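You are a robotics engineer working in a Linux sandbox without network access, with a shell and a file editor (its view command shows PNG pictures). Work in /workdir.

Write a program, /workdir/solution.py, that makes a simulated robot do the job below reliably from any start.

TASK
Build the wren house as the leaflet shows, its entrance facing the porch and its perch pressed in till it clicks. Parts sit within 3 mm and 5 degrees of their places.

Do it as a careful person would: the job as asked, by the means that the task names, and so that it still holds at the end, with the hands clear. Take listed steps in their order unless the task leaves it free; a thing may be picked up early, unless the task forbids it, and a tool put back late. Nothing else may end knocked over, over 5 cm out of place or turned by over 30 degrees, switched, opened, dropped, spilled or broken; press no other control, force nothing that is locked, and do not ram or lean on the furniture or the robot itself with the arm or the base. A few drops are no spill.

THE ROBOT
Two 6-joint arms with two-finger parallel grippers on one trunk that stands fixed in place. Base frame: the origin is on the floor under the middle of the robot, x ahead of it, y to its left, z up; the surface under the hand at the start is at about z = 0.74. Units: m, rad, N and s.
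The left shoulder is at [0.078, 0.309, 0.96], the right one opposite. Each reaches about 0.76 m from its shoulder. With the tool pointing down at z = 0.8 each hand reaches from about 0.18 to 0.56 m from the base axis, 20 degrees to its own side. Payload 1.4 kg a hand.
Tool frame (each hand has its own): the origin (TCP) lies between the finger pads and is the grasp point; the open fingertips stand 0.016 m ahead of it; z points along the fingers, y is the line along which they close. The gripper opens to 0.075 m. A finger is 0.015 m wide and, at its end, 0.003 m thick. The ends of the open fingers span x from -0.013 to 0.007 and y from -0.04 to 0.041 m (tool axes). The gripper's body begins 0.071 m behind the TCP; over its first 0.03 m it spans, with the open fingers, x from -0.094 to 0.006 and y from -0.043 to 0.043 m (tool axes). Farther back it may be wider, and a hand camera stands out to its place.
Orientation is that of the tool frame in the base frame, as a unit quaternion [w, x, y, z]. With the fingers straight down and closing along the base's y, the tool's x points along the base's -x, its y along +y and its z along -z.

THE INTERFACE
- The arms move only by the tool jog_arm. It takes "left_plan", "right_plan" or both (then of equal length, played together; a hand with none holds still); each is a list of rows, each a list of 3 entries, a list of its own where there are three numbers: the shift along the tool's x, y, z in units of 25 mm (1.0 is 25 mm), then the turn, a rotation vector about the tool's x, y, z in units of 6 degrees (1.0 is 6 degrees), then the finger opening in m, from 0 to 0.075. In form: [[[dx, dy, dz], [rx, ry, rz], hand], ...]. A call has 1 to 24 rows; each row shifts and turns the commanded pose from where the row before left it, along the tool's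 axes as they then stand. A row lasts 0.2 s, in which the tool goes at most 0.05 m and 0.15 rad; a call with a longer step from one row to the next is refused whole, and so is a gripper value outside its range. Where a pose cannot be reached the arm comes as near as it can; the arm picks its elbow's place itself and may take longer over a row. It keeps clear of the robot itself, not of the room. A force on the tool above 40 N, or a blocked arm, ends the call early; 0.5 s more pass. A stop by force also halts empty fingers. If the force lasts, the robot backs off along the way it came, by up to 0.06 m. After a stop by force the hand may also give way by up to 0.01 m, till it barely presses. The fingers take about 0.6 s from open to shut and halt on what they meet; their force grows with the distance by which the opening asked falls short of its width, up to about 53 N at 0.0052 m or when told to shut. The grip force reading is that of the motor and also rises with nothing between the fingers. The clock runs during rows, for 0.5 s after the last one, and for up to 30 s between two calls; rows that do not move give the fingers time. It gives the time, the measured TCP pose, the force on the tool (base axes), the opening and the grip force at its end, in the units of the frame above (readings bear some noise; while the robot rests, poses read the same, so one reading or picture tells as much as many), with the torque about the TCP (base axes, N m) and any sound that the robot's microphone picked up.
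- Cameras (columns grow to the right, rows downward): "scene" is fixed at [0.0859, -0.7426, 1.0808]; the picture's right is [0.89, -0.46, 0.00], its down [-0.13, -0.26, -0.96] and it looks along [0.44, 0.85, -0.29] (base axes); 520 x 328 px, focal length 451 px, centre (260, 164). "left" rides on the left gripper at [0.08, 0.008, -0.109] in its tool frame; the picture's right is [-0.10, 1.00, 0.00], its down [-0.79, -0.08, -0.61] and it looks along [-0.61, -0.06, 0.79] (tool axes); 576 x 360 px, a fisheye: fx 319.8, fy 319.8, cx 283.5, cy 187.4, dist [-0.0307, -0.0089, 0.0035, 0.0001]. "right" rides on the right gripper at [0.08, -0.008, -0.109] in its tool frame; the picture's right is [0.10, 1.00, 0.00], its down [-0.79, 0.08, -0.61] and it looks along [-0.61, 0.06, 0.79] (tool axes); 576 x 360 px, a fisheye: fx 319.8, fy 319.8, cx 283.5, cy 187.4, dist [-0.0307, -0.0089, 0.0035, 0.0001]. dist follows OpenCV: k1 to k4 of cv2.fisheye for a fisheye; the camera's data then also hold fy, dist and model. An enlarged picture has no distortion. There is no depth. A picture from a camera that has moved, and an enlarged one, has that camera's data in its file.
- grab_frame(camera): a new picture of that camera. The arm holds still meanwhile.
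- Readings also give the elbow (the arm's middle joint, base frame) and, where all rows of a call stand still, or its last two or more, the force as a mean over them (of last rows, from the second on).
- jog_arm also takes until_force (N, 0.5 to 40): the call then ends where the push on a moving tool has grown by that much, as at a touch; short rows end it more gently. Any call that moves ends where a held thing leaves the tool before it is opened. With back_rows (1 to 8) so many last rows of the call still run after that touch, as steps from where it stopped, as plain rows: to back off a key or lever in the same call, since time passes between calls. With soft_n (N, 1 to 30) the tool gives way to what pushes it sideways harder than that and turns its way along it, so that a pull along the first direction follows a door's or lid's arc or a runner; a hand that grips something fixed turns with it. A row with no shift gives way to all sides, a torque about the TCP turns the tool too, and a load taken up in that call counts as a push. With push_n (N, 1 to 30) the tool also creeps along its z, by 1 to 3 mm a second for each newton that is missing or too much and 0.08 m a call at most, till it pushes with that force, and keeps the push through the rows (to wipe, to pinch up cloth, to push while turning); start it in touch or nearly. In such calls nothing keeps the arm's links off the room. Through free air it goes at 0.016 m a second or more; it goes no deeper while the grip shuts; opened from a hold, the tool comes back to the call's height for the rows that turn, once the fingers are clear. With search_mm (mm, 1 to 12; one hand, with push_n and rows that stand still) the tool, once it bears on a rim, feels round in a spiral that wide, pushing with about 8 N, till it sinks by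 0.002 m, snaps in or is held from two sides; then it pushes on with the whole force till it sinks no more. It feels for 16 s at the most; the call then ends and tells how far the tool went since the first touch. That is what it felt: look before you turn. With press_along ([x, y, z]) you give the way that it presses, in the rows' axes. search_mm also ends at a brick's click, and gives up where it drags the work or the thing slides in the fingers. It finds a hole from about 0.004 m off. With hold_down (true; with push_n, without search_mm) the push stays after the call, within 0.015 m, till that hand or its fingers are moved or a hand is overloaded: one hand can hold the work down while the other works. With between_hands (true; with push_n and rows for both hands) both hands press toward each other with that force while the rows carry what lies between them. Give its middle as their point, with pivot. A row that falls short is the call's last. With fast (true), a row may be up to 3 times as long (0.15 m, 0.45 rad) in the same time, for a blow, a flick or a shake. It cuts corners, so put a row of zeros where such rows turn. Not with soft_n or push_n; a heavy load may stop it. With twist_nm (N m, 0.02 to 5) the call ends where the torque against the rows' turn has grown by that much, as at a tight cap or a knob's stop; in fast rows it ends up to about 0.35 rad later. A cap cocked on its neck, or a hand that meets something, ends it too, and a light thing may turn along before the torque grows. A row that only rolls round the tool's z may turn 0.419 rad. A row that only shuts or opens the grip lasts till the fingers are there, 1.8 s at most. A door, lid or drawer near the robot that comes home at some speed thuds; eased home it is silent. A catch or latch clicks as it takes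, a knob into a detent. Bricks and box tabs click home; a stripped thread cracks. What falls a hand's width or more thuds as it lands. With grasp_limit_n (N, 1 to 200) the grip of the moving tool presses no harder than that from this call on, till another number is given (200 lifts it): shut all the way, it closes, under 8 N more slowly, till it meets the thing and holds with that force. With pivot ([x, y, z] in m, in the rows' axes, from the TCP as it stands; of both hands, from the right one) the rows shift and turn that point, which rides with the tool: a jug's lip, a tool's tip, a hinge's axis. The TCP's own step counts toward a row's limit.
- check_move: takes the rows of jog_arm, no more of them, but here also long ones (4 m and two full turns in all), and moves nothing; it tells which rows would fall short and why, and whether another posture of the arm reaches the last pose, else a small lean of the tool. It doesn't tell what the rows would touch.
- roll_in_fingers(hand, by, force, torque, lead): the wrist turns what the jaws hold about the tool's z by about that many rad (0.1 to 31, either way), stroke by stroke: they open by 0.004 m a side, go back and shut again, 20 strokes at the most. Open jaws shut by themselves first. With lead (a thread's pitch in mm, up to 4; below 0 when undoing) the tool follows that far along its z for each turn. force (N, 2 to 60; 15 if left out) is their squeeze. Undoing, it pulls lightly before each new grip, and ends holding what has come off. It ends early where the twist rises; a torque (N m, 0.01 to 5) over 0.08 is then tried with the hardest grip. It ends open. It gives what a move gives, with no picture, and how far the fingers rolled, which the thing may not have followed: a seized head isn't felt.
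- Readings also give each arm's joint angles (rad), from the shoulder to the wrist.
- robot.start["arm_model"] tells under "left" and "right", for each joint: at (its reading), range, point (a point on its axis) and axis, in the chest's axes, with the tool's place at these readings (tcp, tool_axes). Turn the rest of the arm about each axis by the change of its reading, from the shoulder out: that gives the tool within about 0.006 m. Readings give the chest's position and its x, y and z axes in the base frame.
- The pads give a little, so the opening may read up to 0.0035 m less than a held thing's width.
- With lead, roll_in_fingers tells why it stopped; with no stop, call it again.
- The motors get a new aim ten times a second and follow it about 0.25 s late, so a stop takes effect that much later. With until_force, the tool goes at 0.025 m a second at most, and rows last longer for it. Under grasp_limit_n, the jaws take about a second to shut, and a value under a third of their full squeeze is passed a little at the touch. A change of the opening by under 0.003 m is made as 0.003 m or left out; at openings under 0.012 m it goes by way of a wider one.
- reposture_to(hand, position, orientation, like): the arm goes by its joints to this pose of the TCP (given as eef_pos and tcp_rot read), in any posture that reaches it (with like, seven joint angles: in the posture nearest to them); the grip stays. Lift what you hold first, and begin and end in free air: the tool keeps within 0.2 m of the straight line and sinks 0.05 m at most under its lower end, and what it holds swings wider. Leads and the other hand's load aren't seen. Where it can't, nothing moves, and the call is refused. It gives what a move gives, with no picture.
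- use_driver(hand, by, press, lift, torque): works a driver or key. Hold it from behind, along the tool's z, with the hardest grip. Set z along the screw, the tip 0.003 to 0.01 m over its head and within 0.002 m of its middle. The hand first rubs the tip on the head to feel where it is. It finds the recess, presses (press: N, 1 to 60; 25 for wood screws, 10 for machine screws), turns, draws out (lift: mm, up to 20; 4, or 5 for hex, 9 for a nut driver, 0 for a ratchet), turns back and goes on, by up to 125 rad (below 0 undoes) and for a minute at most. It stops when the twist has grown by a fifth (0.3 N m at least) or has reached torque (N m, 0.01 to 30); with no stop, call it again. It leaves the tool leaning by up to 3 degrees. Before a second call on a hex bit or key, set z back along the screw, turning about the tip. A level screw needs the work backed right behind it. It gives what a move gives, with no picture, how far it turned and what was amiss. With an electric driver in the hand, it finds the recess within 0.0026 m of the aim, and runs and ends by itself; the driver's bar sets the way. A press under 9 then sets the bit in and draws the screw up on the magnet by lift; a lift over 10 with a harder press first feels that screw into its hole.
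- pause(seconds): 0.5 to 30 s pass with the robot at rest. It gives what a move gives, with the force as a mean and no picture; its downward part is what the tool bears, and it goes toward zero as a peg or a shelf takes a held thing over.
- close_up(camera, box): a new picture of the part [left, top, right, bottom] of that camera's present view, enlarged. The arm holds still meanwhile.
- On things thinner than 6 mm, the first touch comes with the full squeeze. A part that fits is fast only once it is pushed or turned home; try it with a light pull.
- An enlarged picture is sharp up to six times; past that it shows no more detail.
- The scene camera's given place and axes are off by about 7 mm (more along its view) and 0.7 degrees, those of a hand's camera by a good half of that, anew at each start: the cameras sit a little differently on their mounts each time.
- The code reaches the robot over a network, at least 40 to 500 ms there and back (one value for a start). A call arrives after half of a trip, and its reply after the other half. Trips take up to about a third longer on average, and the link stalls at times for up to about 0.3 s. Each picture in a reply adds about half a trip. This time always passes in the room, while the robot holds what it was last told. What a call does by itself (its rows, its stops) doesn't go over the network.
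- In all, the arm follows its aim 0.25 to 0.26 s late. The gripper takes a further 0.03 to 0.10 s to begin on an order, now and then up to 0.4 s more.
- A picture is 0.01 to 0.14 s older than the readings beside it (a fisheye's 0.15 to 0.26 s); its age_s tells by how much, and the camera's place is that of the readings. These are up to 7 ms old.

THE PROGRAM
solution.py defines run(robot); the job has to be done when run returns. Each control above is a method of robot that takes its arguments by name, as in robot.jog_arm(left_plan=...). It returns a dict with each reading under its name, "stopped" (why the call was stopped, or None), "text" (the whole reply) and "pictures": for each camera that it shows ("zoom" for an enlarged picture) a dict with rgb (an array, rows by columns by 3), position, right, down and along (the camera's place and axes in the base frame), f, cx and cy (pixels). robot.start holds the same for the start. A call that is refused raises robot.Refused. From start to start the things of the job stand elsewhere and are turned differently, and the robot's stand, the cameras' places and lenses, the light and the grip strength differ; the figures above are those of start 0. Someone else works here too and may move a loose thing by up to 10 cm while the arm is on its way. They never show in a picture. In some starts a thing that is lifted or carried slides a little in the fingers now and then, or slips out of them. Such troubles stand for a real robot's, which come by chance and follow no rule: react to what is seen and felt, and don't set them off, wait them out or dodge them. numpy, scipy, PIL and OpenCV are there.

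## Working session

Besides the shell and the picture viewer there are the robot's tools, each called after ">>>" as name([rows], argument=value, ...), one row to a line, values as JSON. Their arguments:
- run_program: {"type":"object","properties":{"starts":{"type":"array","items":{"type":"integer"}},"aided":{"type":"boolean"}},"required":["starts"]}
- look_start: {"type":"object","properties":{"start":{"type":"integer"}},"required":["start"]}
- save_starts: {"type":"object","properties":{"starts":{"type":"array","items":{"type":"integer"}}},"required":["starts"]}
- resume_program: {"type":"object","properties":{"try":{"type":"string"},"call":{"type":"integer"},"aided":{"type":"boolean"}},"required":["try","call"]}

Start 0 reads:
time: 0.0
left_eef_pos: [0.2737, 0.4388, 0.9587]
left_tcp_rot: [-0.003, -0.003, 1.0, 0.003]
left_force: [-0.3, 0.8, 0.3]
left_torque: [0.0, 0.0, -0.01]
left_finger_gap: 0.075
left_gripper_force: 0.0
left_joint angles: [-0.49, 0.086, 0.0, 1.824, 1.236, 1.578, -0.487]
left_elbow: [0.097, 0.3202, 1.223]
right_eef_pos: [0.2851, -0.1741, 1.0272]
right_tcp_rot: [0.001, -0.003, 1.0, 0.002]
right_force: [0.4, -0.5, -0.3]
right_torque: [0.02, 0.01, -0.01]
right_finger_gap: 0.075
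right_gripper_force: 0.0
right_joint angles: [0.436, 0.105, 0.0, 1.527, 1.506, 1.566, 0.431]
right_elbow: [0.103, -0.28, 1.2231]
chest position: [0.0001, 0.0001, 0.96]
chest axes: [[1.0, 0.0004, 0.0], [-0.0004, 1.0, 0.0], [0.0, 0.0, 1.0]]
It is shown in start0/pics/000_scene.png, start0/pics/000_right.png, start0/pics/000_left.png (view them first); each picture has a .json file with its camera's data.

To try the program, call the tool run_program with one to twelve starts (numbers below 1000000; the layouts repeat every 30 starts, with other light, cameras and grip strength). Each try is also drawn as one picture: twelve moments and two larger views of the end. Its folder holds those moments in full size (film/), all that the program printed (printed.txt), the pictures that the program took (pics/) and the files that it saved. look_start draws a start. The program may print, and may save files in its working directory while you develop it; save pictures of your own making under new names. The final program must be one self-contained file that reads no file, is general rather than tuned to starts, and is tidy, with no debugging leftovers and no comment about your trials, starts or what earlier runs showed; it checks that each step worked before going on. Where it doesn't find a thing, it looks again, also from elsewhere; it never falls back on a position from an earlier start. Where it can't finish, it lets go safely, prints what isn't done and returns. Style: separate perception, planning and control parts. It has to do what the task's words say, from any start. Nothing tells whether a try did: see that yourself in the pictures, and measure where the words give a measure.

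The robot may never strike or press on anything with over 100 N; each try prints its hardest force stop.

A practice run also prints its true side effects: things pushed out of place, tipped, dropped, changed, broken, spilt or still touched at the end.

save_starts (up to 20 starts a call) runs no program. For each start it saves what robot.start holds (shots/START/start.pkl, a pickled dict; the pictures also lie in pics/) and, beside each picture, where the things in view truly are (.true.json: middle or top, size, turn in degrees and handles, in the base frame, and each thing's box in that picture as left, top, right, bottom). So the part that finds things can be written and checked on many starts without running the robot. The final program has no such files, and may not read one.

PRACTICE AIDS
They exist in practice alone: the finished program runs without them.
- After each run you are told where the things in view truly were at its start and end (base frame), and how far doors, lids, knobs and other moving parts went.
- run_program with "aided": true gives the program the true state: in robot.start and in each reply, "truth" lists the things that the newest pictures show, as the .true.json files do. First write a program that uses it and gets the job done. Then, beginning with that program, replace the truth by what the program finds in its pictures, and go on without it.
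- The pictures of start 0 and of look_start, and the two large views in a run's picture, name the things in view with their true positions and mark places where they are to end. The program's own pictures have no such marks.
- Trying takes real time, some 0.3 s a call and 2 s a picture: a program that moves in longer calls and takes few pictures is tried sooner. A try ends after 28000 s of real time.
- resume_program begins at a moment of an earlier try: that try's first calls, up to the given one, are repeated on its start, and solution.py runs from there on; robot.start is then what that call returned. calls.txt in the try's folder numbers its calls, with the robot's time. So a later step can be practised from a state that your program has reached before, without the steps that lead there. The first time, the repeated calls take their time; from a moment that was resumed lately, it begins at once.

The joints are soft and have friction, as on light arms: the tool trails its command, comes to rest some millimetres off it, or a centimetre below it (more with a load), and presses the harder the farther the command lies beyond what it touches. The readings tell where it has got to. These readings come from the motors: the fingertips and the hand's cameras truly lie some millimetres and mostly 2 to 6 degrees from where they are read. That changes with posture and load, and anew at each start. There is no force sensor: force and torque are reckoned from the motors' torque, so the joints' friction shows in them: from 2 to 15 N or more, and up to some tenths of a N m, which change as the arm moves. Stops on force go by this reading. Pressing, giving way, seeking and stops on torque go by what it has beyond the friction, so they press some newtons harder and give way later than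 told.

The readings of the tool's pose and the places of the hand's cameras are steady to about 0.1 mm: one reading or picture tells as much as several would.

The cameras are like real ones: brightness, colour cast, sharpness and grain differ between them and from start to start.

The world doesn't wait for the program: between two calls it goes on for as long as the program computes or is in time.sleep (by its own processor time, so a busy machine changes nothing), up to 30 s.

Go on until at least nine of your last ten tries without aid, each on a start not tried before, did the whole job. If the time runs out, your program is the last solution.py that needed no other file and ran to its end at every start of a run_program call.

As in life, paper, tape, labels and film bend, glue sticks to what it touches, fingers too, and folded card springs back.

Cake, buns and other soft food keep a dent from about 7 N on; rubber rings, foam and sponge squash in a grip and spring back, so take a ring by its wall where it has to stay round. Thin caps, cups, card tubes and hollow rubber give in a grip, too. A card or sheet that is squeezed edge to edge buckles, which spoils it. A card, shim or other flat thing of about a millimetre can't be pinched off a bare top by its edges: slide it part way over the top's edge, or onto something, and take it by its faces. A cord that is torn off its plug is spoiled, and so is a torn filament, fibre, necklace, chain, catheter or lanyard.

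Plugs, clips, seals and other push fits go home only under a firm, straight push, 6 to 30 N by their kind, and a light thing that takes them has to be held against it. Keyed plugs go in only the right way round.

```bash
cd /workdir; ls -laR . | head -50; nproc; free -g; python3 -c "import cv2, scipy, numpy; print(cv2.__version__, scipy.__version__, numpy.__version__)"; python3 --version; pip list 2>/dev/null
```

```text
.:
total 16
drwxr-xr-x  4 agent agent 4096 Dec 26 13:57 .
drwxr-xr-x 22 root  root  4096 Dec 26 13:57 ..
drwxr-xr-x  2 agent agent 4096 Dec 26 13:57 pics
drwxr-xr-x  3 agent agent 4096 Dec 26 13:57 start0

./pics:
total 8
drwxr-xr-x 2 agent agent 4096 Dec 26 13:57 .
drwxr-xr-x 4 agent agent 4096 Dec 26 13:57 ..

./start0:
total 12
drwxr-xr-x 3 agent agent 4096 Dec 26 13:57 .
drwxr-xr-x 4 agent agent 4096 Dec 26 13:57 ..
drwxr-xr-x 2 agent agent 4096 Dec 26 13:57 pics

./start0/pics:
total 888
drwxr-xr-x 2 agent agent   4096 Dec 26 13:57 .
drwxr-xr-x 3 agent agent   4096 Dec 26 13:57 ..
-rw-r--r-- 1 agent agent    274 Jan  1  1970 000_left.json
-rw-r--r-- 1 agent agent 298709 Jan  1  1970 000_left.png
-rw-r--r-- 1 agent agent    276 Jan  1  1970 000_right.json
-rw-r--r-- 1 agent agent 307930 Jan  1  1970 000_right.png
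-rw-r--r-- 1 agent agent    199 Jan  1  1970 000_scene.json
-rw-r--r-- 1 agent agent 276394 Jan  1  1970 000_scene.png
2
               total        used        free      shared  buff/cache   available
Mem:               3           0           3           0           0           3
Swap:              0           0           0
4.12.0 1.16.1 2.3.5
Python 3.13.15
```

View /workdir/start0/pics/000_scene.png

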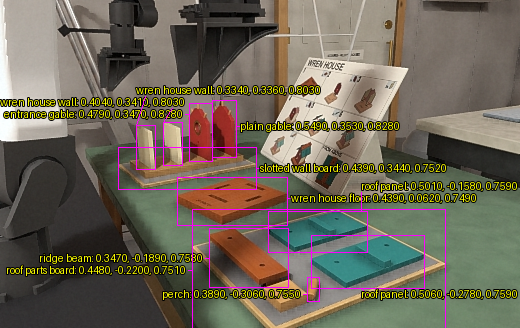

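View /workdir/start0/pics/000_right.png

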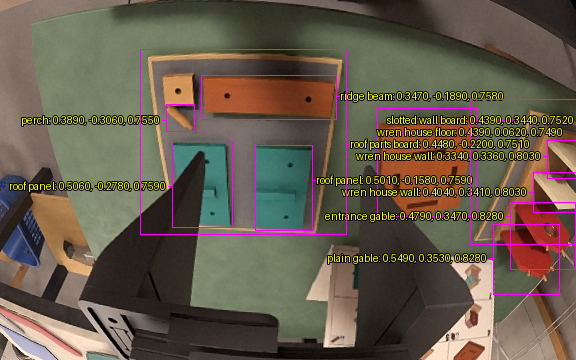

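View /workdir/start0/pics/000_left.png

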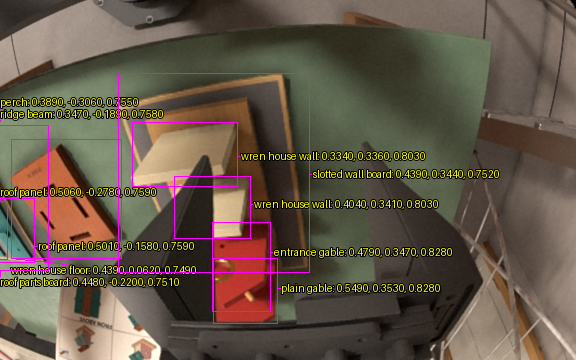

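>>> save_starts(starts=[0,1,2,3,4,5,6,7,8,9,10,11,12,13,14,15,16,17,18,19])

```text
shots/0: start.pkl, pics/000_scene.true.json, pics/000_right.true.json, pics/000_left.true.json
shots/1: start.pkl, pics/000_scene.true.json, pics/000_right.true.json, pics/000_left.true.json
shots/2: start.pkl, pics/000_scene.true.json, pics/000_right.true.json, pics/000_left.true.json
shots/3: start.pkl, pics/000_scene.true.json, pics/000_right.true.json, pics/000_left.true.json
shots/4: start.pkl, pics/000_scene.true.json, pics/000_right.true.json, pics/000_left.true.json
shots/5: start.pkl, pics/000_scene.true.json, pics/000_right.true.json, pics/000_left.true.json
shots/6: start.pkl, pics/000_scene.true.json, pics/000_right.true.json, pics/000_left.true.json
shots/7: start.pkl, pics/000_scene.true.json, pics/000_right.true.json, pics/000_left.true.json
shots/8: start.pkl, pics/000_scene.true.json, pics/000_right.true.json, pics/000_left.true.json
shots/9: start.pkl, pics/000_scene.true.json, pics/000_right.true.json, pics/000_left.true.json
shots/10: start.pkl, pics/000_scene.true.json, pics/000_right.true.json, pics/000_left.true.json
shots/11: start.pkl, pics/000_scene.true.json, pics/000_right.true.json, pics/000_left.true.json
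shots/12: start.pkl, pics/000_scene.true.json, pics/000_right.true.json, pics/000_left.true.json
shots/13: start.pkl, pics/000_scene.true.json, pics/000_right.true.json, pics/000_left.true.json
shots/14: start.pkl, pics/000_scene.true.json, pics/000_right.true.json, pics/000_left.true.json
shots/15: start.pkl, pics/000_scene.true.json, pics/000_right.true.json, pics/000_left.true.json
shots/16: start.pkl, pics/000_scene.true.json, pics/000_right.true.json, pics/000_left.true.json
shots/17: start.pkl, pics/000_scene.true.json, pics/000_right.true.json, pics/000_left.true.json
shots/18: start.pkl, pics/000_scene.true.json, pics/000_right.true.json, pics/000_left.true.json
shots/19: start.pkl, pics/000_scene.true.json, pics/000_right.true.json, pics/000_left.true.json
```

```bash
cd /workdir; cat start0/pics/*.json; ls -R shots | head -40; cat shots/0/pics/*scene*.true.json
```

```text
{"position": [0.1944, 0.4465, 1.068], "right": [0.0921, 0.9957, 0.0045], "down": [0.7905, -0.0759, 0.6077], "along": [0.6056, -0.0524, -0.794], "f": 319.8, "cx": 283.5, "cy": 187.4, "fy": 319.8, "dist": [-0.0307, -0.0089, 0.0035, 0.0001], "model": "fisheye", "age_s": 0.181}{"position": [0.2048, -0.1826, 1.1371], "right": [-0.1029, 0.9947, 0.0062], "down": [0.7853, 0.0774, 0.6143], "along": [0.6106, 0.0681, -0.7891], "f": 319.8, "cx": 283.5, "cy": 187.4, "fy": 319.8, "dist": [-0.0307, -0.0089, 0.0035, 0.0001], "model": "fisheye", "age_s": 0.213}{"position": [0.0859, -0.7426, 1.0808], "right": [0.8901, -0.4557, 0.0], "down": [-0.1327, -0.2593, -0.9566], "along": [0.4359, 0.8515, -0.2913], "f": 450.6, "cx": 260.0, "cy": 164.0, "age_s": 0.066}shots:
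0
1
10
11
12
13
14
15
16
17
18
19
2
3
4
5
6
7
8
9

shots/0:
pics
start.pkl

shots/0/pics:
000_left.json
000_left.png
000_left.true.json
000_right.json
000_right.png
000_right.true.json
000_scene.json
000_scene.png
000_scene.true.json

shots/1:
pics
start.pkl
{"time_s": 0.0, "things": [{"name": "wren house floor", "centre": [0.439, 0.062, 0.749], "size": [0.15, 0.17, 0.018], "yaw": -75.0, "tilt": 0, "foot_top_z": [0.74, 0.758], "box": [177, 177, 287, 225]}, {"name": "plain gable", "centre": [0.549, 0.353, 0.828], "size": [0.11, 0.153, 0.01], "yaw": -86.0, "tilt": 90, "foot_top_z": [0.751, 0.904], "box": [212, 100, 236, 157]}, {"name": "entrance gable", "centre": [0.479, 0.347, 0.828], "size": [0.11, 0.153, 0.01], "yaw": -86.0, "tilt": 90, "foot_top_z": [0.751, 0.904], "box": [189, 103, 212, 161]}, {"name": "wren house wall", "centre": [0.404, 0.341, 0.803], "size": [0.088, 0.105, 0.01], "yaw": -86.0, "tilt": 90, "foot_top_z": [0.751, 0.856], "box": [163, 122, 182, 165]}, {"name": "roof panel", "centre": [0.501, -0.158, 0.759], "size": [0.078, 0.152, 0.02], "yaw": -87.0, "tilt": 0, "foot_top_z": [0.749, 0.769], "box": [268, 211, 367, 252]}, {"name": "wren house wall", "centre": [0.334, 0.336, 0.803], "size": [0.088, 0.105, 0.01], "yaw": -86.0, "tilt": 90, "foot_top_z": [0.751, 0.856], "box": [136, 125, 155, 169]}, {"name": "roof panel", "centre": [0.506, -0.278, 0.759], "size": [0.078, 0.152, 0.02], "yaw": -87.0, "tilt": 0, "foot_top_z": [0.749, 0.769], "box": [311, 235, 424, 288]}, {"name": "ridge beam", "centre": [0.347, -0.189, 0.758], "size": [0.046, 0.16, 0.018], "yaw": 3.0, "tilt": 0, "foot_top_z": [0.749, 0.767], "box": [209, 228, 288, 287]}, {"name": "perch", "centre": [0.389, -0.306, 0.755], "size": [0.012, 0.012, 0.045], "yaw": -155.0, "tilt": 90, "foot_top_z": [0.749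, 0.761], "box": [307, 277, 319, 301]}, {"name": "slotted wall board", "centre": [0.439, 0.344, 0.752], "size": [0.2, 0.3, 0.025], "yaw": -86.0, "tilt": 0, "foot_top_z": [0.74, 0.765], "box": [118, 147, 256, 189]}, {"name": "roof parts board", "centre": [0.448, -0.22, 0.751], "size": [0.25, 0.3, 0.023], "yaw": -87.0, "tilt": 0, "foot_top_z": [0.74, 0.763], "box": [192, 209, 445, 328]}]}
```

>>> save_starts(starts=[20,21,22,23,24,25,26,27,28,29])

```text
shots/20: start.pkl, pics/000_scene.true.json, pics/000_right.true.json, pics/000_left.true.json
shots/21: start.pkl, pics/000_scene.true.json, pics/000_right.true.json, pics/000_left.true.json
shots/22: start.pkl, pics/000_scene.true.json, pics/000_right.true.json, pics/000_left.true.json
shots/23: start.pkl, pics/000_scene.true.json, pics/000_right.true.json, pics/000_left.true.json
shots/24: start.pkl, pics/000_scene.true.json, pics/000_right.true.json, pics/000_left.true.json
shots/25: start.pkl, pics/000_scene.true.json, pics/000_right.true.json, pics/000_left.true.json
shots/26: start.pkl, pics/000_scene.true.json, pics/000_right.true.json, pics/000_left.true.json
shots/27: start.pkl, pics/000_scene.true.json, pics/000_right.true.json, pics/000_left.true.json
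shots/28: start.pkl, pics/000_scene.true.json, pics/000_right.true.json, pics/000_left.true.json
shots/29: start.pkl, pics/000_scene.true.json, pics/000_right.true.json, pics/000_left.true.json
```

```bash
cd /workdir; python3 -c "
import pickle, json, numpy as np
s=pickle.load(open('shots/0/start.pkl','rb'))
for k,v in s.items():
    if k=='pictures':
        for c,p in v.items(): print(c,{a:(b if a!='rgb' else b.shape) for a,b in p.items()})
    else: print(k,repr(v))
for i in range(20):
    print(i)
    seen={}
    for c in ['scene','left','right']:
        for t in json.load(open(f'shots/{i}/pics/000_{c}.true.json'))['things']:
            seen[(t['name'],tuple(t['centre']))]=t
    for k in sorted(seen): t=seen[k]; print('   ',t['name'],t['centre'],t['size'],t['yaw'],t['tilt'],t['foot_top_z'], {a:b for a,b in t.items() if a not in ('name','centre','size','yaw','tilt','foot_top_z','box')})
" | head -150
```

```text
stopped None
text 'time: 0.0\nleft_eef_pos: [0.2737, 0.4388, 0.9587]\nleft_tcp_rot: [-0.003, -0.003, 1.0, 0.003]\nleft_force: [-0.3, 0.8, 0.3]\nleft_torque: [0.0, 0.0, -0.01]\nleft_finger_gap: 0.075\nleft_gripper_force: 0.0\nleft_joint angles: [-0.49, 0.086, 0.0, 1.824, 1.236, 1.578, -0.487]\nleft_elbow: [0.097, 0.3202, 1.223]\nright_eef_pos: [0.2851, -0.1741, 1.0272]\nright_tcp_rot: [0.001, -0.003, 1.0, 0.002]\nright_force: [0.4, -0.5, -0.3]\nright_torque: [0.02, 0.01, -0.01]\nright_finger_gap: 0.075\nright_gripper_force: 0.0\nright_joint angles: [0.436, 0.105, 0.0, 1.527, 1.506, 1.566, 0.431]\nright_elbow: [0.103, -0.28, 1.2231]\nchest position: [0.0001, 0.0001, 0.96]\nchest axes: [[1.0, 0.0004, 0.0], [-0.0004, 1.0, 0.0], [0.0, 0.0, 1.0]]'
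time 0.0
left_eef_pos [0.2737, 0.4388, 0.9587]
left_tcp_rot [-0.003, -0.003, 1.0, 0.003]
left_force [-0.3, 0.8, 0.3]
left_torque [0.0, 0.0, -0.01]
left_finger_gap 0.075
left_gripper_force 0.0
left_joint angles [-0.49, 0.086, 0.0, 1.824, 1.236, 1.578, -0.487]
left_elbow [0.097, 0.3202, 1.223]
right_eef_pos [0.2851, -0.1741, 1.0272]
right_tcp_rot [0.001, -0.003, 1.0, 0.002]
right_force [0.4, -0.5, -0.3]
right_torque [0.02, 0.01, -0.01]
right_finger_gap 0.075
right_gripper_force 0.0
right_joint angles [0.436, 0.105, 0.0, 1.527, 1.506, 1.566, 0.431]
right_elbow [0.103, -0.28, 1.2231]
chest position [0.0001, 0.0001, 0.96]
chest axes [[1.0, 0.0004, 0.0], [-0.0004, 1.0, 0.0], [0.0, 0.0, 1.0]]
scene {'position': array([ 0.0859, -0.7426,  1.0808]), 'right': array([ 0.8901, -0.4557,  0.    ]), 'down': array([-0.1327, -0.2593, -0.9566]), 'along': array([ 0.4359,  0.8515, -0.2913]), 'f': 450.6, 'cx': 260.0, 'cy': 164.0, 'age_s': 0.066, 'rgb': (328, 520, 3)}
right {'position': array([ 0.2048, -0.1826,  1.1371]), 'right': array([-0.1029,  0.9947,  0.0062]), 'down': array([0.7853, 0.0774, 0.6143]), 'along': array([ 0.6106,  0.0681, -0.7891]), 'f': 319.8, 'cx': 283.5, 'cy': 187.4, 'fy': 319.8, 'dist': array([-0.0307, -0.0089,  0.0035,  0.0001]), 'model': 'fisheye', 'age_s': 0.213, 'rgb': (360, 576, 3)}
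left {'position': array([0.1944, 0.4465, 1.068 ]), 'right': array([0.0921, 0.9957, 0.0045]), 'down': array([ 0.7905, -0.0759,  0.6077]), 'along': array([ 0.6056, -0.0524, -0.794 ]), 'f': 319.8, 'cx': 283.5, 'cy': 187.4, 'fy': 319.8, 'dist': array([-0.0307, -0.0089,  0.0035,  0.0001]), 'model': 'fisheye', 'age_s': 0.181, 'rgb': (360, 576, 3)}
arm_model {'left': {'at': [-0.49061, 0.08482, 0.0, 1.823, 1.23639, 1.57743, -0.48607], 'range': [[-2.58309, 3.01942], [-1.53589, 2.05949], [0.0, 0.0], [0.03491, 3.05433], [-1.53589, 1.53589], [0.03491, 3.10669], [-2.05949, 2.05949]], 'point': [[0.06, 0.3, -0.0409], [0.0777, 0.3094, 0.0], [0.0777, 0.3094, 0.0], [0.0974, 0.3199, 0.2631], [0.3188, 0.4382, 0.2386], [0.3535, 0.4568, 0.1645], [0.3184, 0.4383, 0.1294]], 'axis': [[0.0, 0.0, -1.0], [-0.4712, 0.882, 0.0], [0.0, 0.0, 0.0], [-0.4712, 0.882, 0.0], [-0.4712, 0.882, 0.0], [0.882, 0.4712, -0.0026], [0.0055, -0.0047, 1.0]], 'slides': [False, False, False, False, False, False, False], 'tcp': [0.2737, 0.4387, -0.0014], 'tool_axes': [[-1.0, -0.0046, 0.0054], [-0.0045, 1.0, 0.0047], [-0.0055, 0.0047, -1.0]]}, 'right': {'at': [0.43546, 0.10524, 0.0, 1.52629, 1.50622, 1.56608, 0.43092], 'range': [[-2.58309, 3.01942], [-1.53589, 2.05949], [0.0, 0.0], [0.03491, 3.05433], [-1.53589, 1.53589], [0.03491, 3.10669], [-2.05949, 2.05949]], 'point': [[0.06, -0.3, -0.0409], [0.0781, -0.2915, 0.0], [0.0781, -0.2915, 0.0], [0.1033, -0.2798, 0.2625], [0.3283, -0.1751, 0.3076], [0.3644, -0.1584, 0.2337], [0.3286, -0.1748, 0.1983]], 'axis': [[0.0, 0.0, 1.0], [-0.4219, 0.9066, 0.0], [0.0, 0.0, 0.0], [-0.4219, 0.9066, 0.0], [-0.4219, 0.9066, 0.0], [-0.9066, -0.4219, -0.0039], [0.0015, 0.0059, -1.0]], 'slides': [False, False, False, False, False, False, False], 'tcp': [0.2848, -0.1743, 0.0672], 'tool_axes':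 [[-1.0, -0.0047, -0.0015], [-0.0047, 1.0, 0.0059], [0.0015, 0.0059, -1.0]]}}
0
    entrance gable [0.479, 0.347, 0.828] [0.11, 0.153, 0.01] -86.0 90 [0.751, 0.904] {}
    perch [0.389, -0.306, 0.755] [0.012, 0.012, 0.045] -155.0 90 [0.749, 0.761] {}
    plain gable [0.549, 0.353, 0.828] [0.11, 0.153, 0.01] -86.0 90 [0.751, 0.904] {}
    ridge beam [0.347, -0.189, 0.758] [0.046, 0.16, 0.018] 3.0 0 [0.749, 0.767] {}
    roof panel [0.501, -0.158, 0.759] [0.078, 0.152, 0.02] -87.0 0 [0.749, 0.769] {}
    roof panel [0.506, -0.278, 0.759] [0.078, 0.152, 0.02] -87.0 0 [0.749, 0.769] {}
    roof parts board [0.448, -0.22, 0.751] [0.25, 0.3, 0.023] -87.0 0 [0.74, 0.763] {}
    slotted wall board [0.439, 0.344, 0.752] [0.2, 0.3, 0.025] -86.0 0 [0.74, 0.765] {}
    wren house floor [0.439, 0.062, 0.749] [0.15, 0.17, 0.018] -75.0 0 [0.74, 0.758] {}
    wren house wall [0.334, 0.336, 0.803] [0.088, 0.105, 0.01] -86.0 90 [0.751, 0.856] {}
    wren house wall [0.404, 0.341, 0.803] [0.088, 0.105, 0.01] -86.0 90 [0.751, 0.856] {}
1
    entrance gable [0.426, 0.251, 0.828] [0.11, 0.153, 0.01] -100.0 90 [0.751, 0.904] {}
    perch [0.347, -0.282, 0.755] [0.012, 0.012, 0.045] 144.0 90 [0.749, 0.761] {}
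    plain gable [0.495, 0.239, 0.828] [0.11, 0.153, 0.01] -100.0 90 [0.751, 0.904] {}
    ridge beam [0.295, -0.24, 0.758] [0.046, 0.16, 0.018] -5.0 0 [0.749, 0.767] {}
    roof panel [0.451, -0.229, 0.759] [0.078, 0.152, 0.02] -95.0 0 [0.749, 0.769] {}
    roof panel [0.481, -0.355, 0.759] [0.078, 0.152, 0.02] -116.0 0 [0.749, 0.769] {}
    roof parts board [0.391, -0.283, 0.751] [0.25, 0.3, 0.023] -95.0 0 [0.74, 0.763] {}
    slotted wall board [0.387, 0.258, 0.752] [0.2, 0.3, 0.025] -100.0 0 [0.74, 0.765] {}
    wren house floor [0.454, -0.018, 0.749] [0.15, 0.17, 0.018] 101.0 0 [0.74, 0.758] {}
    wren house wall [0.283, 0.277, 0.803] [0.088, 0.105, 0.01] -100.0 90 [0.751, 0.856] {}
    wren house wall [0.352, 0.264, 0.803] [0.088, 0.105, 0.01] -100.0 90 [0.751, 0.856] {}
2
    entrance gable [0.379, 0.34, 0.828] [0.11, 0.153, 0.01] -82.0 90 [0.751, 0.904] {}
    perch [0.237, -0.3, 0.776] [0.012, 0.012, 0.045] 89.0 0 [0.754, 0.799] {}
    plain gable [0.448, 0.349, 0.828] [0.11, 0.153, 0.01] -82.0 90 [0.751, 0.904] {}
    ridge beam [0.244, -0.185, 0.758] [0.046, 0.16, 0.018] -1.0 0 [0.749, 0.767] {}
    roof panel [0.374, -0.161, 0.759] [0.078, 0.152, 0.02] 82.0 0 [0.749, 0.769] {}
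    roof panel [0.409, -0.286, 0.759] [0.078, 0.152, 0.02] -106.0 0 [0.749, 0.769] {}
    roof parts board [0.343, -0.222, 0.751] [0.25, 0.3, 0.023] -91.0 0 [0.74, 0.763] {}
    slotted wall board [0.339, 0.334, 0.752] [0.2, 0.3, 0.025] -82.0 0 [0.74, 0.765] {}
    wren house floor [0.368, 0.057, 0.749] [0.15, 0.17, 0.018] 31.0 0 [0.74, 0.758] {}
    wren house wall [0.235, 0.319, 0.803] [0.088, 0.105, 0.01] -82.0 90 [0.751, 0.856] {}
    wren house wall [0.305, 0.329, 0.803] [0.088, 0.105, 0.01] -82.0 90 [0.751, 0.856] {}
3
    entrance gable [0.532, 0.29, 0.828] [0.11, 0.153, 0.01] -90.0 90 [0.751, 0.904] {}
    perch [0.462, -0.187, 0.755] [0.012, 0.012, 0.045] -44.0 90 [0.748, 0.762] {}
    plain gable [0.602, 0.29, 0.828] [0.11, 0.153, 0.01] -90.0 90 [0.751, 0.904] {}
    ridge beam [0.395, -0.249, 0.758] [0.046, 0.16, 0.018] -1.0 0 [0.749, 0.767] {}
    roof panel [0.515, -0.367, 0.759] [0.078, 0.152, 0.02] -63.0 0 [0.749, 0.769] {}
    roof panel [0.533, -0.181, 0.759] [0.078, 0.152, 0.02] -10.0 0 [0.749, 0.769] {}
    roof parts board [0.494, -0.286, 0.751] [0.25, 0.3, 0.023] -91.0 0 [0.74, 0.763] {}
    slotted wall board [0.492, 0.29, 0.752] [0.2, 0.3, 0.025] -90.0 0 [0.74, 0.765] {}
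    wren house floor [0.53, 0.018, 0.749] [0.15, 0.17, 0.018] 85.0 0 [0.74, 0.758] {}
    wren house wall [0.387, 0.29, 0.803] [0.088, 0.105, 0.01] -90.0 90 [0.751, 0.856] {}
    wren house wall [0.457, 0.29, 0.803] [0.088, 0.105, 0.01] -90.0 90 [0.751, 0.856] {}
4
    entrance gable [0.377, 0.35, 0.828] [0.11, 0.153, 0.01] -97.0 90 [0.751, 0.904] {}
    perch [0.267, -0.264, 0.755] [0.012, 0.012, 0.045] -23.0 90 [0.748, 0.762] {}
    plain gable [0.447, 0.341, 0.828] [0.11, 0.153, 0.01] -97.0 90 [0.751, 0.904] {}
    ridge beam [0.242, -0.135, 0.758] [0.046, 0.16, 0.018] 0.0 0 [0.749, 0.767] {}
    roof panel [0.383, -0.263, 0.759] [0.078, 0.152, 0.02] -5.0 0 [0.749, 0.769] {}
    roof panel [0.397, -0.111, 0.759] [0.078, 0.152, 0.02] -90.0 0 [0.749, 0.769] {}
    roof parts board [0.342, -0.17, 0.751] [0.25, 0.3, 0.023] -90.0 0 [0.74, 0.763] {}
    slotted wall board [0.338, 0.355, 0.752] [0.2, 0.3, 0.025] -97.0 0 [0.74, 0.765] {}
    wren house floor [0.37, 0.094, 0.749] [0.15, 0.17, 0.018] 137.0 0 [0.74, 0.758] {}
    wren house wall [0.233, 0.368, 0.803] [0.088, 0.105, 0.01] -97.0 90 [0.751, 0.856] {}
    wren house wall [0.303, 0.359, 0.803] [0.088, 0.105, 0.01] -97.0 90 [0.751, 0.856] {}
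5
    entrance gable [0.382, 0.39, 0.828] [0.11, 0.153, 0.01] -90.0 90 [0.751, 0.904] {}
    perch [0.278, -0.278, 0.755] [0.012, 0.012, 0.045] 85.0 90 [0.748, 0.762] {}
    plain gable [0.452, 0.39, 0.828] [0.11, 0.153, 0.01] -90.0 90 [0.751, 0.904] {}
    ridge beam [0.244, -0.138, 0.758] [0.046, 0.16, 0.018] 1.0 0 [0.749, 0.767] {}
    roof panel [0.343, -0.08, 0.759] [0.078, 0.152, 0.02] 14.0 0 [0.749, 0.769] {}
    roof panel [0.427, -0.259, 0.759] [0.078, 0.152, 0.02] -54.0 0 [0.749, 0.769] {}
    roof parts board [0.345, -0.17, 0.751] [0.25, 0.3, 0.023] -89.0 0 [0.74, 0.763] {}
    slotted wall board [0.342, 0.39, 0.752] [0.2, 0.3, 0.025] -90.0 0 [0.74, 0.765] {}
    wren house floor [0.295, 0.151, 0.749] [0.15, 0.17, 0.018] 150.0 0 [0.74, 0.758] {}
    wren house leaflet [0.654, 0.194, 0.873] [0.42, 0.193, 0.265] -81.0 0 [0.74, 1.005] {}
    wren house wall [0.237, 0.39, 0.803] [0.088, 0.105, 0.01] -90.0 90 [0.751, 0.856] {}
    wren house wall [0.307, 0.39, 0.803] [0.088, 0.105, 0.01] -90.0 90 [0.751, 0.856] {}
6
    entrance gable [0.532, 0.351, 0.828] [0.11, 0.153, 0.01] -83.0 90 [0.751, 0.904] {}
    perch [0.499, -0.172, 0.755] [0.012, 0.012, 0.045] 100.0 90 [0.749, 0.761] {}
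    plain gable [0.601, 0.359, 0.828] [0.11, 0.153, 0.01] -83.0 90 [0.751, 0.904] {}
    ridge beam [0.39, -0.085, 0.758] [0.046, 0.16, 0.018] -141.0 0 [0.749, 0.767] {}
    roof panel [0.518, -0.242, 0.759] [0.078, 0.152, 0.02] -93.0 0 [0.749, 0.769] {}
    roof panel [0.559, -0.082, 0.759] [0.078, 0.152, 0.02] 77.0 0 [0.749, 0.769] {}
    roof parts board [0.467, -0.178, 0.751] [0.25, 0.3, 0.023] -93.0 0 [0.74, 0.763] {}
    slotted wall board [0.492, 0.346, 0.752] [0.2, 0.3, 0.025] -83.0 0 [0.74, 0.765] {}
    wren house floor [0.525, 0.112, 0.749] [0.15, 0.17, 0.018] 14.0 0 [0.74, 0.758] {}
    wren house wall [0.388, 0.334, 0.803] [0.088, 0.105, 0.01] -83.0 90 [0.751, 0.856] {}
    wren house wall [0.457, 0.342, 0.803] [0.088, 0.105, 0.01] -83.0 90 [0.751, 0.856] {}
7
    entrance gable [0.381, 0.373, 0.828] [0.11, 0.153, 0.01] -103.0 90 [0.751, 0.904] {}
    perch [0.293, -0.081, 0.755] [0.012, 0.012, 0.045] 125.0 90 [0.747, 0.763] {}
    plain gable [0.449, 0.358, 0.828] [0.11, 0.153, 0.01] -103.0 90 [0.751, 0.904] {}
    ridge beam [0.247, -0.146, 0.758] [0.046, 0.16, 0.018] -4.0 0 [0.749, 0.767] {}
    roof panel [0.393, -0.099, 0.759] [0.078, 0.152, 0.02] 85.0 0 [0.749, 0.769] {}
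    roof panel [0.417, -0.268, 0.759] [0.078, 0.152, 0.02] 171.0 0 [0.749, 0.769] {}
    roof parts board [0.344, -0.188, 0.751] [0.25, 0.3, 0.023] -94.0 0 [0.74, 0.763] {}
    slotted wall board [0.342, 0.382, 0.752] [0.2, 0.3, 0.025] -103.0 0 [0.74, 0.765] {}
    wren house floor [0.385, 0.09, 0.749] [0.15, 0.17, 0.018] 21.0 0 [0.74, 0.758] {}
    wren house leaflet [0.663, 0.069, 0.873] [0.42, 0.193, 0.265] -96.0 0 [0.74, 1.005] {}
    wren house wall [0.239, 0.406, 0.803] [0.088, 0.105, 0.01] -103.0 90 [0.751, 0.856] {}
    wren house wall [0.308, 0.39, 0.803] [0.088, 0.105, 0.01] -103.0 90 [0.751, 0.856] {}
8
    entrance gable [0.482, 0.29, 0.828] [0.11, 0.153, 0.01] -90.0 90 [0.751, 0.904] {}
    perch [0.376, -0.351, 0.755] [0.012, 0.012, 0.045] 5.0 90 [0.748, 0.762] {}
    plain gable [0.552, 0.29, 0.828] [0.11, 0.153, 0.01] -90.0 90 [0.751, 0.904] {}
    ridge beam [0.341, -0.254, 0.758] [0.046, 0.16, 0.018] -6.0 0 [0.749, 0.767] {}
    roof panel [0.48, -0.215, 0.759] [0.078, 0.152, 0.02] 17.0 0 [0.749, 0.769] {}
    roof panel [0.485, -0.365, 0.759] [0.078, 0.152, 0.02] -96.0 0 [0.749, 0.769] {}
    roof parts board [0.436, -0.299, 0.751] [0.25, 0.3, 0.023] -96.0 0 [0.74, 0.763] {}
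    slotted wall board [0.442, 0.29, 0.752] [0.2, 0.3, 0.025] -90.0 0 [0.74, 0.765] {}
    wren house floor [0.439, 0.061, 0.749] [0.15, 0.17, 0.018] -158.0 0 [0.74, 0.758] {}
    wren house wall [0.337, 0.29, 0.803] [0.088, 0.105, 0.01] -90.0 90 [0.751, 0.856] {}
    wren house wall [0.407, 0.29, 0.803] [0.088, 0.105, 0.01] -90.0 90 [0.751, 0.856] {}
9
    entrance gable [0.377, 0.233, 0.828] [0.11, 0.153, 0.01] -95.0 90 [0.751, 0.904] {}
    perch [0.328, -0.413, 0.755] [0.012, 0.012, 0.045] -122.0 90 [0.749, 0.761] {}
    plain gable [0.447, 0.227, 0.828] [0.11, 0.153, 0.01] -95.0 90 [0.751, 0.904] {}
    ridge beam [0.238, -0.269, 0.758] [0.046, 0.16, 0.018] -3.0 0 [0.749, 0.767] {}
    roof panel [0.422, -0.237, 0.759] [0.078, 0.152, 0.02] 90.0 0 [0.749, 0.769] {}
    roof panel [0.44, -0.387, 0.759] [0.078, 0.152, 0.02] -118.0 0 [0.749, 0.769] {}
    roof parts board [0.336, -0.309, 0.751] [0.25, 0.3, 0.023] -93.0 0 [0.74, 0.763] {}
    slotted wall board [0.337, 0.236, 0.752] [0.2, 0.3, 0.025] -95.0 0 [0.74, 0.765] {}
    wren house floor [0.285, -0.022, 0.749] [0.15, 0.17, 0.018] 66.0 0 [0.74, 0.758] {}
    wren house leaflet [0.657, -0.078, 0.873] [0.42, 0.193, 0.265] -90.0 0 [0.74, 1.005] {}
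    wren house wall [0.233, 0.245, 0.803] [0.088, 0.105, 0.01] -95.0 90 [0.751, 0.856] {}
    wren house wall [0.303, 0.239, 0.803] [0.088, 0.105, 0.01] -95.0 90 [0.751, 0.856] {}
10
    entrance gable [0.532, 0.44, 0.828] [0.11, 0.153, 0.01] -90.0 90 [0.751, 0.904] {}Exception ignored on flushing sys.stdout:
BrokenPipeError: [Errno 32] Broken pipe
```

```bash
cd /workdir; cat > solution.py <<'EOF'
import numpy as np
def run(robot):
    r = robot.close_up(camera="scene", box=[265, 55, 415, 205])
    print(r["text"])
    print({k:(v if k!='rgb' else v.shape) for k,v in r["pictures"]["zoom"].items()})
    robot.close_up(camera="scene", box=[290, 60, 350, 120])
    robot.close_up(camera="scene", box=[120, 90, 260, 190])
    robot.close_up(camera="scene", box=[170, 165, 300, 235])
    robot.close_up(camera="scene", box=[190, 200, 450, 328])
    r = robot.close_up(camera="right", box=[140, 45, 350, 240])
    print({k:(v if k!='rgb' else v.shape) for k,v in r["pictures"]["zoom"].items()})
    robot.close_up(camera="left", box=[110, 70, 320, 330])
    r = robot.grab_frame(camera="left")
    print(r["text"])
    print(list(r.keys()))
EOF
python3 - <<'EOF'
from PIL import Image
W=Image.new('RGB',(520*4,328*4))
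for i in range(16):
    W.paste(Image.open(f'/workdir/shots/{i}/pics/000_scene.png'),((i%4)*520,(i//4)*328))
W.save('/tmp/m.png')
EOF
```

```text
(no output)
```

>>> run_program(starts=[0])

```text
start 0: the program ran to its end; ended at 2 s after 8 calls; force stops 0; side effects: none; picture: runs/003_start0/film.png
truly, at the start (base frame, m): wren house floor middle [0.439, 0.062, 0.749], turned -75.0 degrees; plain gable middle [0.549, 0.353, 0.828], turned -86.0 degrees; entrance gable middle [0.479, 0.347, 0.828], turned -86.0 degrees; wren house wall middle [0.404, 0.341, 0.803], turned -86.0 degrees; roof panel middle [0.501, -0.158, 0.759], turned -87.0 degrees; wren house wall middle [0.334, 0.336, 0.803], turned -86.0 degrees; roof panel middle [0.506, -0.278, 0.759], turned -87.0 degrees; ridge beam middle [0.347, -0.189, 0.758], turned 3.0 degrees; perch middle [0.389, -0.306, 0.755], turned -155.0 degrees; slotted wall board middle [0.439, 0.344, 0.752], turned -86.0 degrees; roof parts board middle [0.448, -0.22, 0.751], turned -87.0 degrees
truly, at the end (base frame, m): wren house floor middle [0.439, 0.062, 0.749], turned -75.0 degrees; plain gable middle [0.549, 0.353, 0.828], turned -86.0 degrees; entrance gable middle [0.479, 0.347, 0.828], turned -86.0 degrees; wren house wall middle [0.404, 0.341, 0.803], turned -86.0 degrees; roof panel middle [0.501, -0.158, 0.759], turned -87.0 degrees; wren house wall middle [0.334, 0.336, 0.803], turned -86.0 degrees; roof panel middle [0.506, -0.278, 0.759], turned -87.0 degrees; ridge beam middle [0.347, -0.189, 0.758], turned 3.0 degrees; perch middle [0.389, -0.306, 0.755], turned -155.0 degrees; slotted wall board middle [0.439, 0.344, 0.752], turned -86.0 degrees; roof parts board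 middle [0.448, -0.22, 0.751], turned -87.0 degrees
2.19 times; it has an f, cx and cy of its own
{'position': array([ 0.0859, -0.7426,  1.0808]), 'right': array([ 0.8901, -0.4557,  0.    ]), 'down': array([-0.1327, -0.2593, -0.9566]), 'along': array([ 0.4359,  0.8515, -0.2913]), 'f': 985.3, 'cx': 85.1, 'cy': 238.3, 'age_s': 0.053, 'rgb': (328, 520, 3)}
{'position': array([ 0.2048, -0.1827,  1.1371]), 'right': array([-0.1027,  0.9947,  0.0065]), 'down': array([0.7853, 0.0771, 0.6143]), 'along': array([ 0.6107,  0.0682, -0.789 ]), 'f': 759.7, 'cx': 402.0, 'cy': 419.0, 'age_s': 0.197, 'rgb': (576, 576, 3)}
taken
['stopped', 'text', 'taken', 'pictures']
```

View /tmp/m.png

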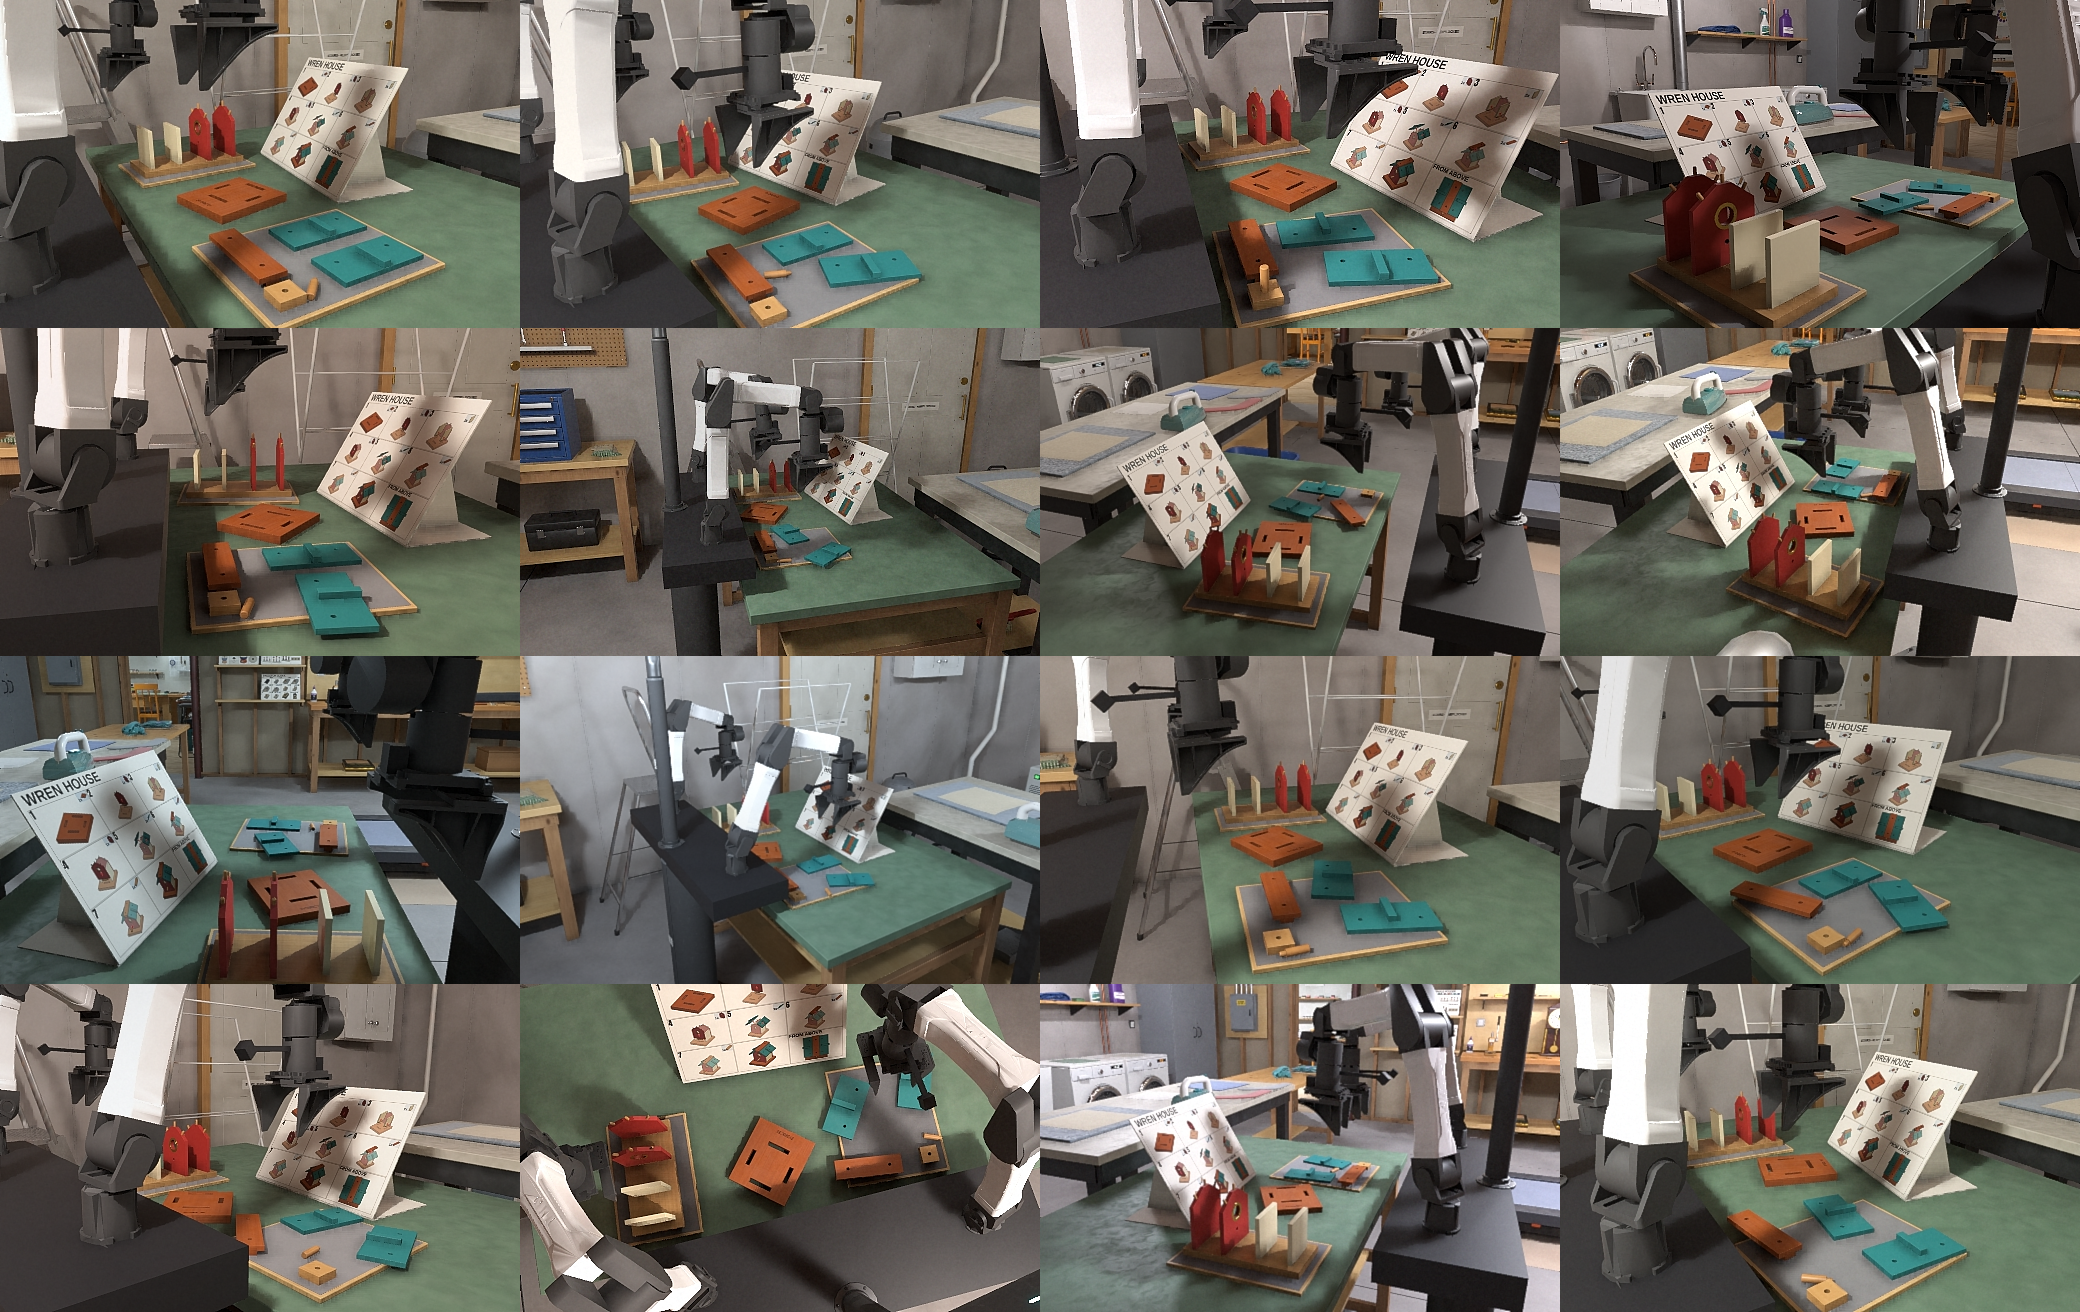

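```bash
cd /workdir; ls -R runs/003_start0 | head -60; cat runs/003_start0/calls.txt
```

```text
runs/003_start0:
calls.txt
film
film.png
pics
printed.txt
solution.py

runs/003_start0/film:
00_0s.png
01_0s.png
02_0s.png
03_0s.png
04_0s.png
05_0s.png
06_2s.png
07_2s.png
08_2s.png
09_2s.png
10_2s.png
11_2s.png

runs/003_start0/pics:
000_left.json
000_left.png
000_right.json
000_right.png
000_scene.json
000_scene.png
001_zoom.json
001_zoom.png
002_zoom.json
002_zoom.png
003_zoom.json
003_zoom.png
004_zoom.json
004_zoom.png
005_zoom.json
005_zoom.png
006_zoom.json
006_zoom.png
007_zoom.json
007_zoom.png
008_left.json
008_left.png
1 0.1 s close_up
2 0.4 s close_up
3 0.8 s close_up
4 1.1 s close_up
5 1.4 s close_up
6 1.6 s close_up
7 1.9 s close_up
8 2.2 s grab_frame
```

View /workdir/runs/003_start0/film.png

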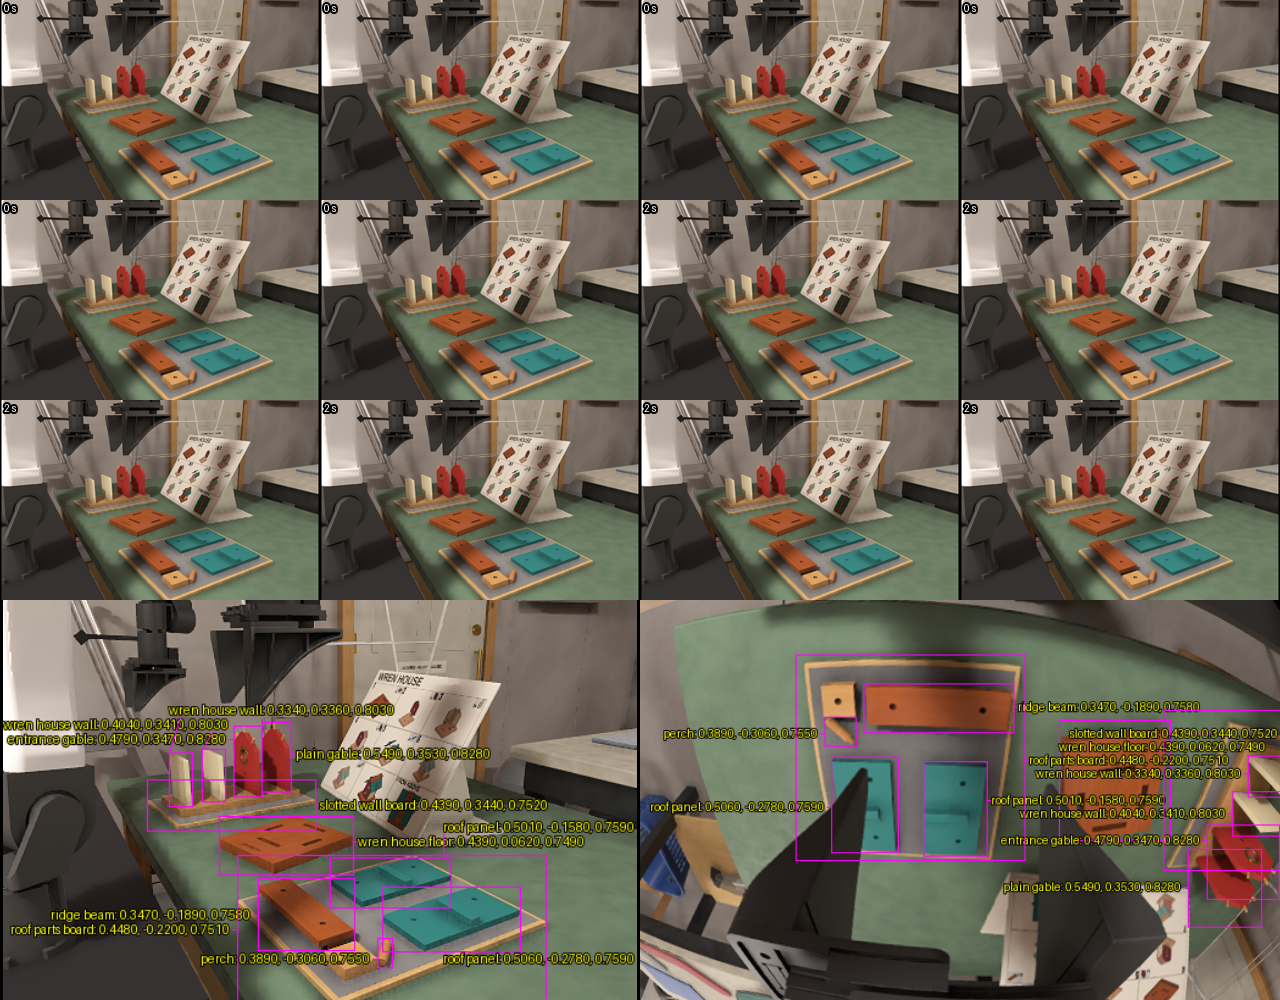

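```bash
cd /workdir; cat > mont.py <<'EOF'
import sys
from PIL import Image, ImageDraw
def mont(files, out, cols=2, scale=1.0):
    ims=[Image.open(f).convert('RGB') for f in files]
    ims=[i.resize((int(i.width*scale),int(i.height*scale)),Image.LANCZOS) for i in ims]
    w=max(i.width for i in ims); h=max(i.height for i in ims)
    rows=(len(ims)+cols-1)//cols
    W=Image.new('RGB',(w*cols,h*rows))
    d=ImageDraw.Draw(W)
    for k,i in enumerate(ims):
        W.paste(i,((k%cols)*w,(k//cols)*h)); d.text(((k%cols)*w+3,(k//cols)*h+3),files[k].split('/')[-1][:-4],fill=(255,255,0))
    W.save(out)
if __name__=='__main__':
    mont(sys.argv[4:],sys.argv[1],int(sys.argv[2]),float(sys.argv[3]))
EOF
python3 mont.py /tmp/m.png 3 1.2 runs/003_start0/pics/00[1-7]_zoom.png
```

```text
(no output)
```

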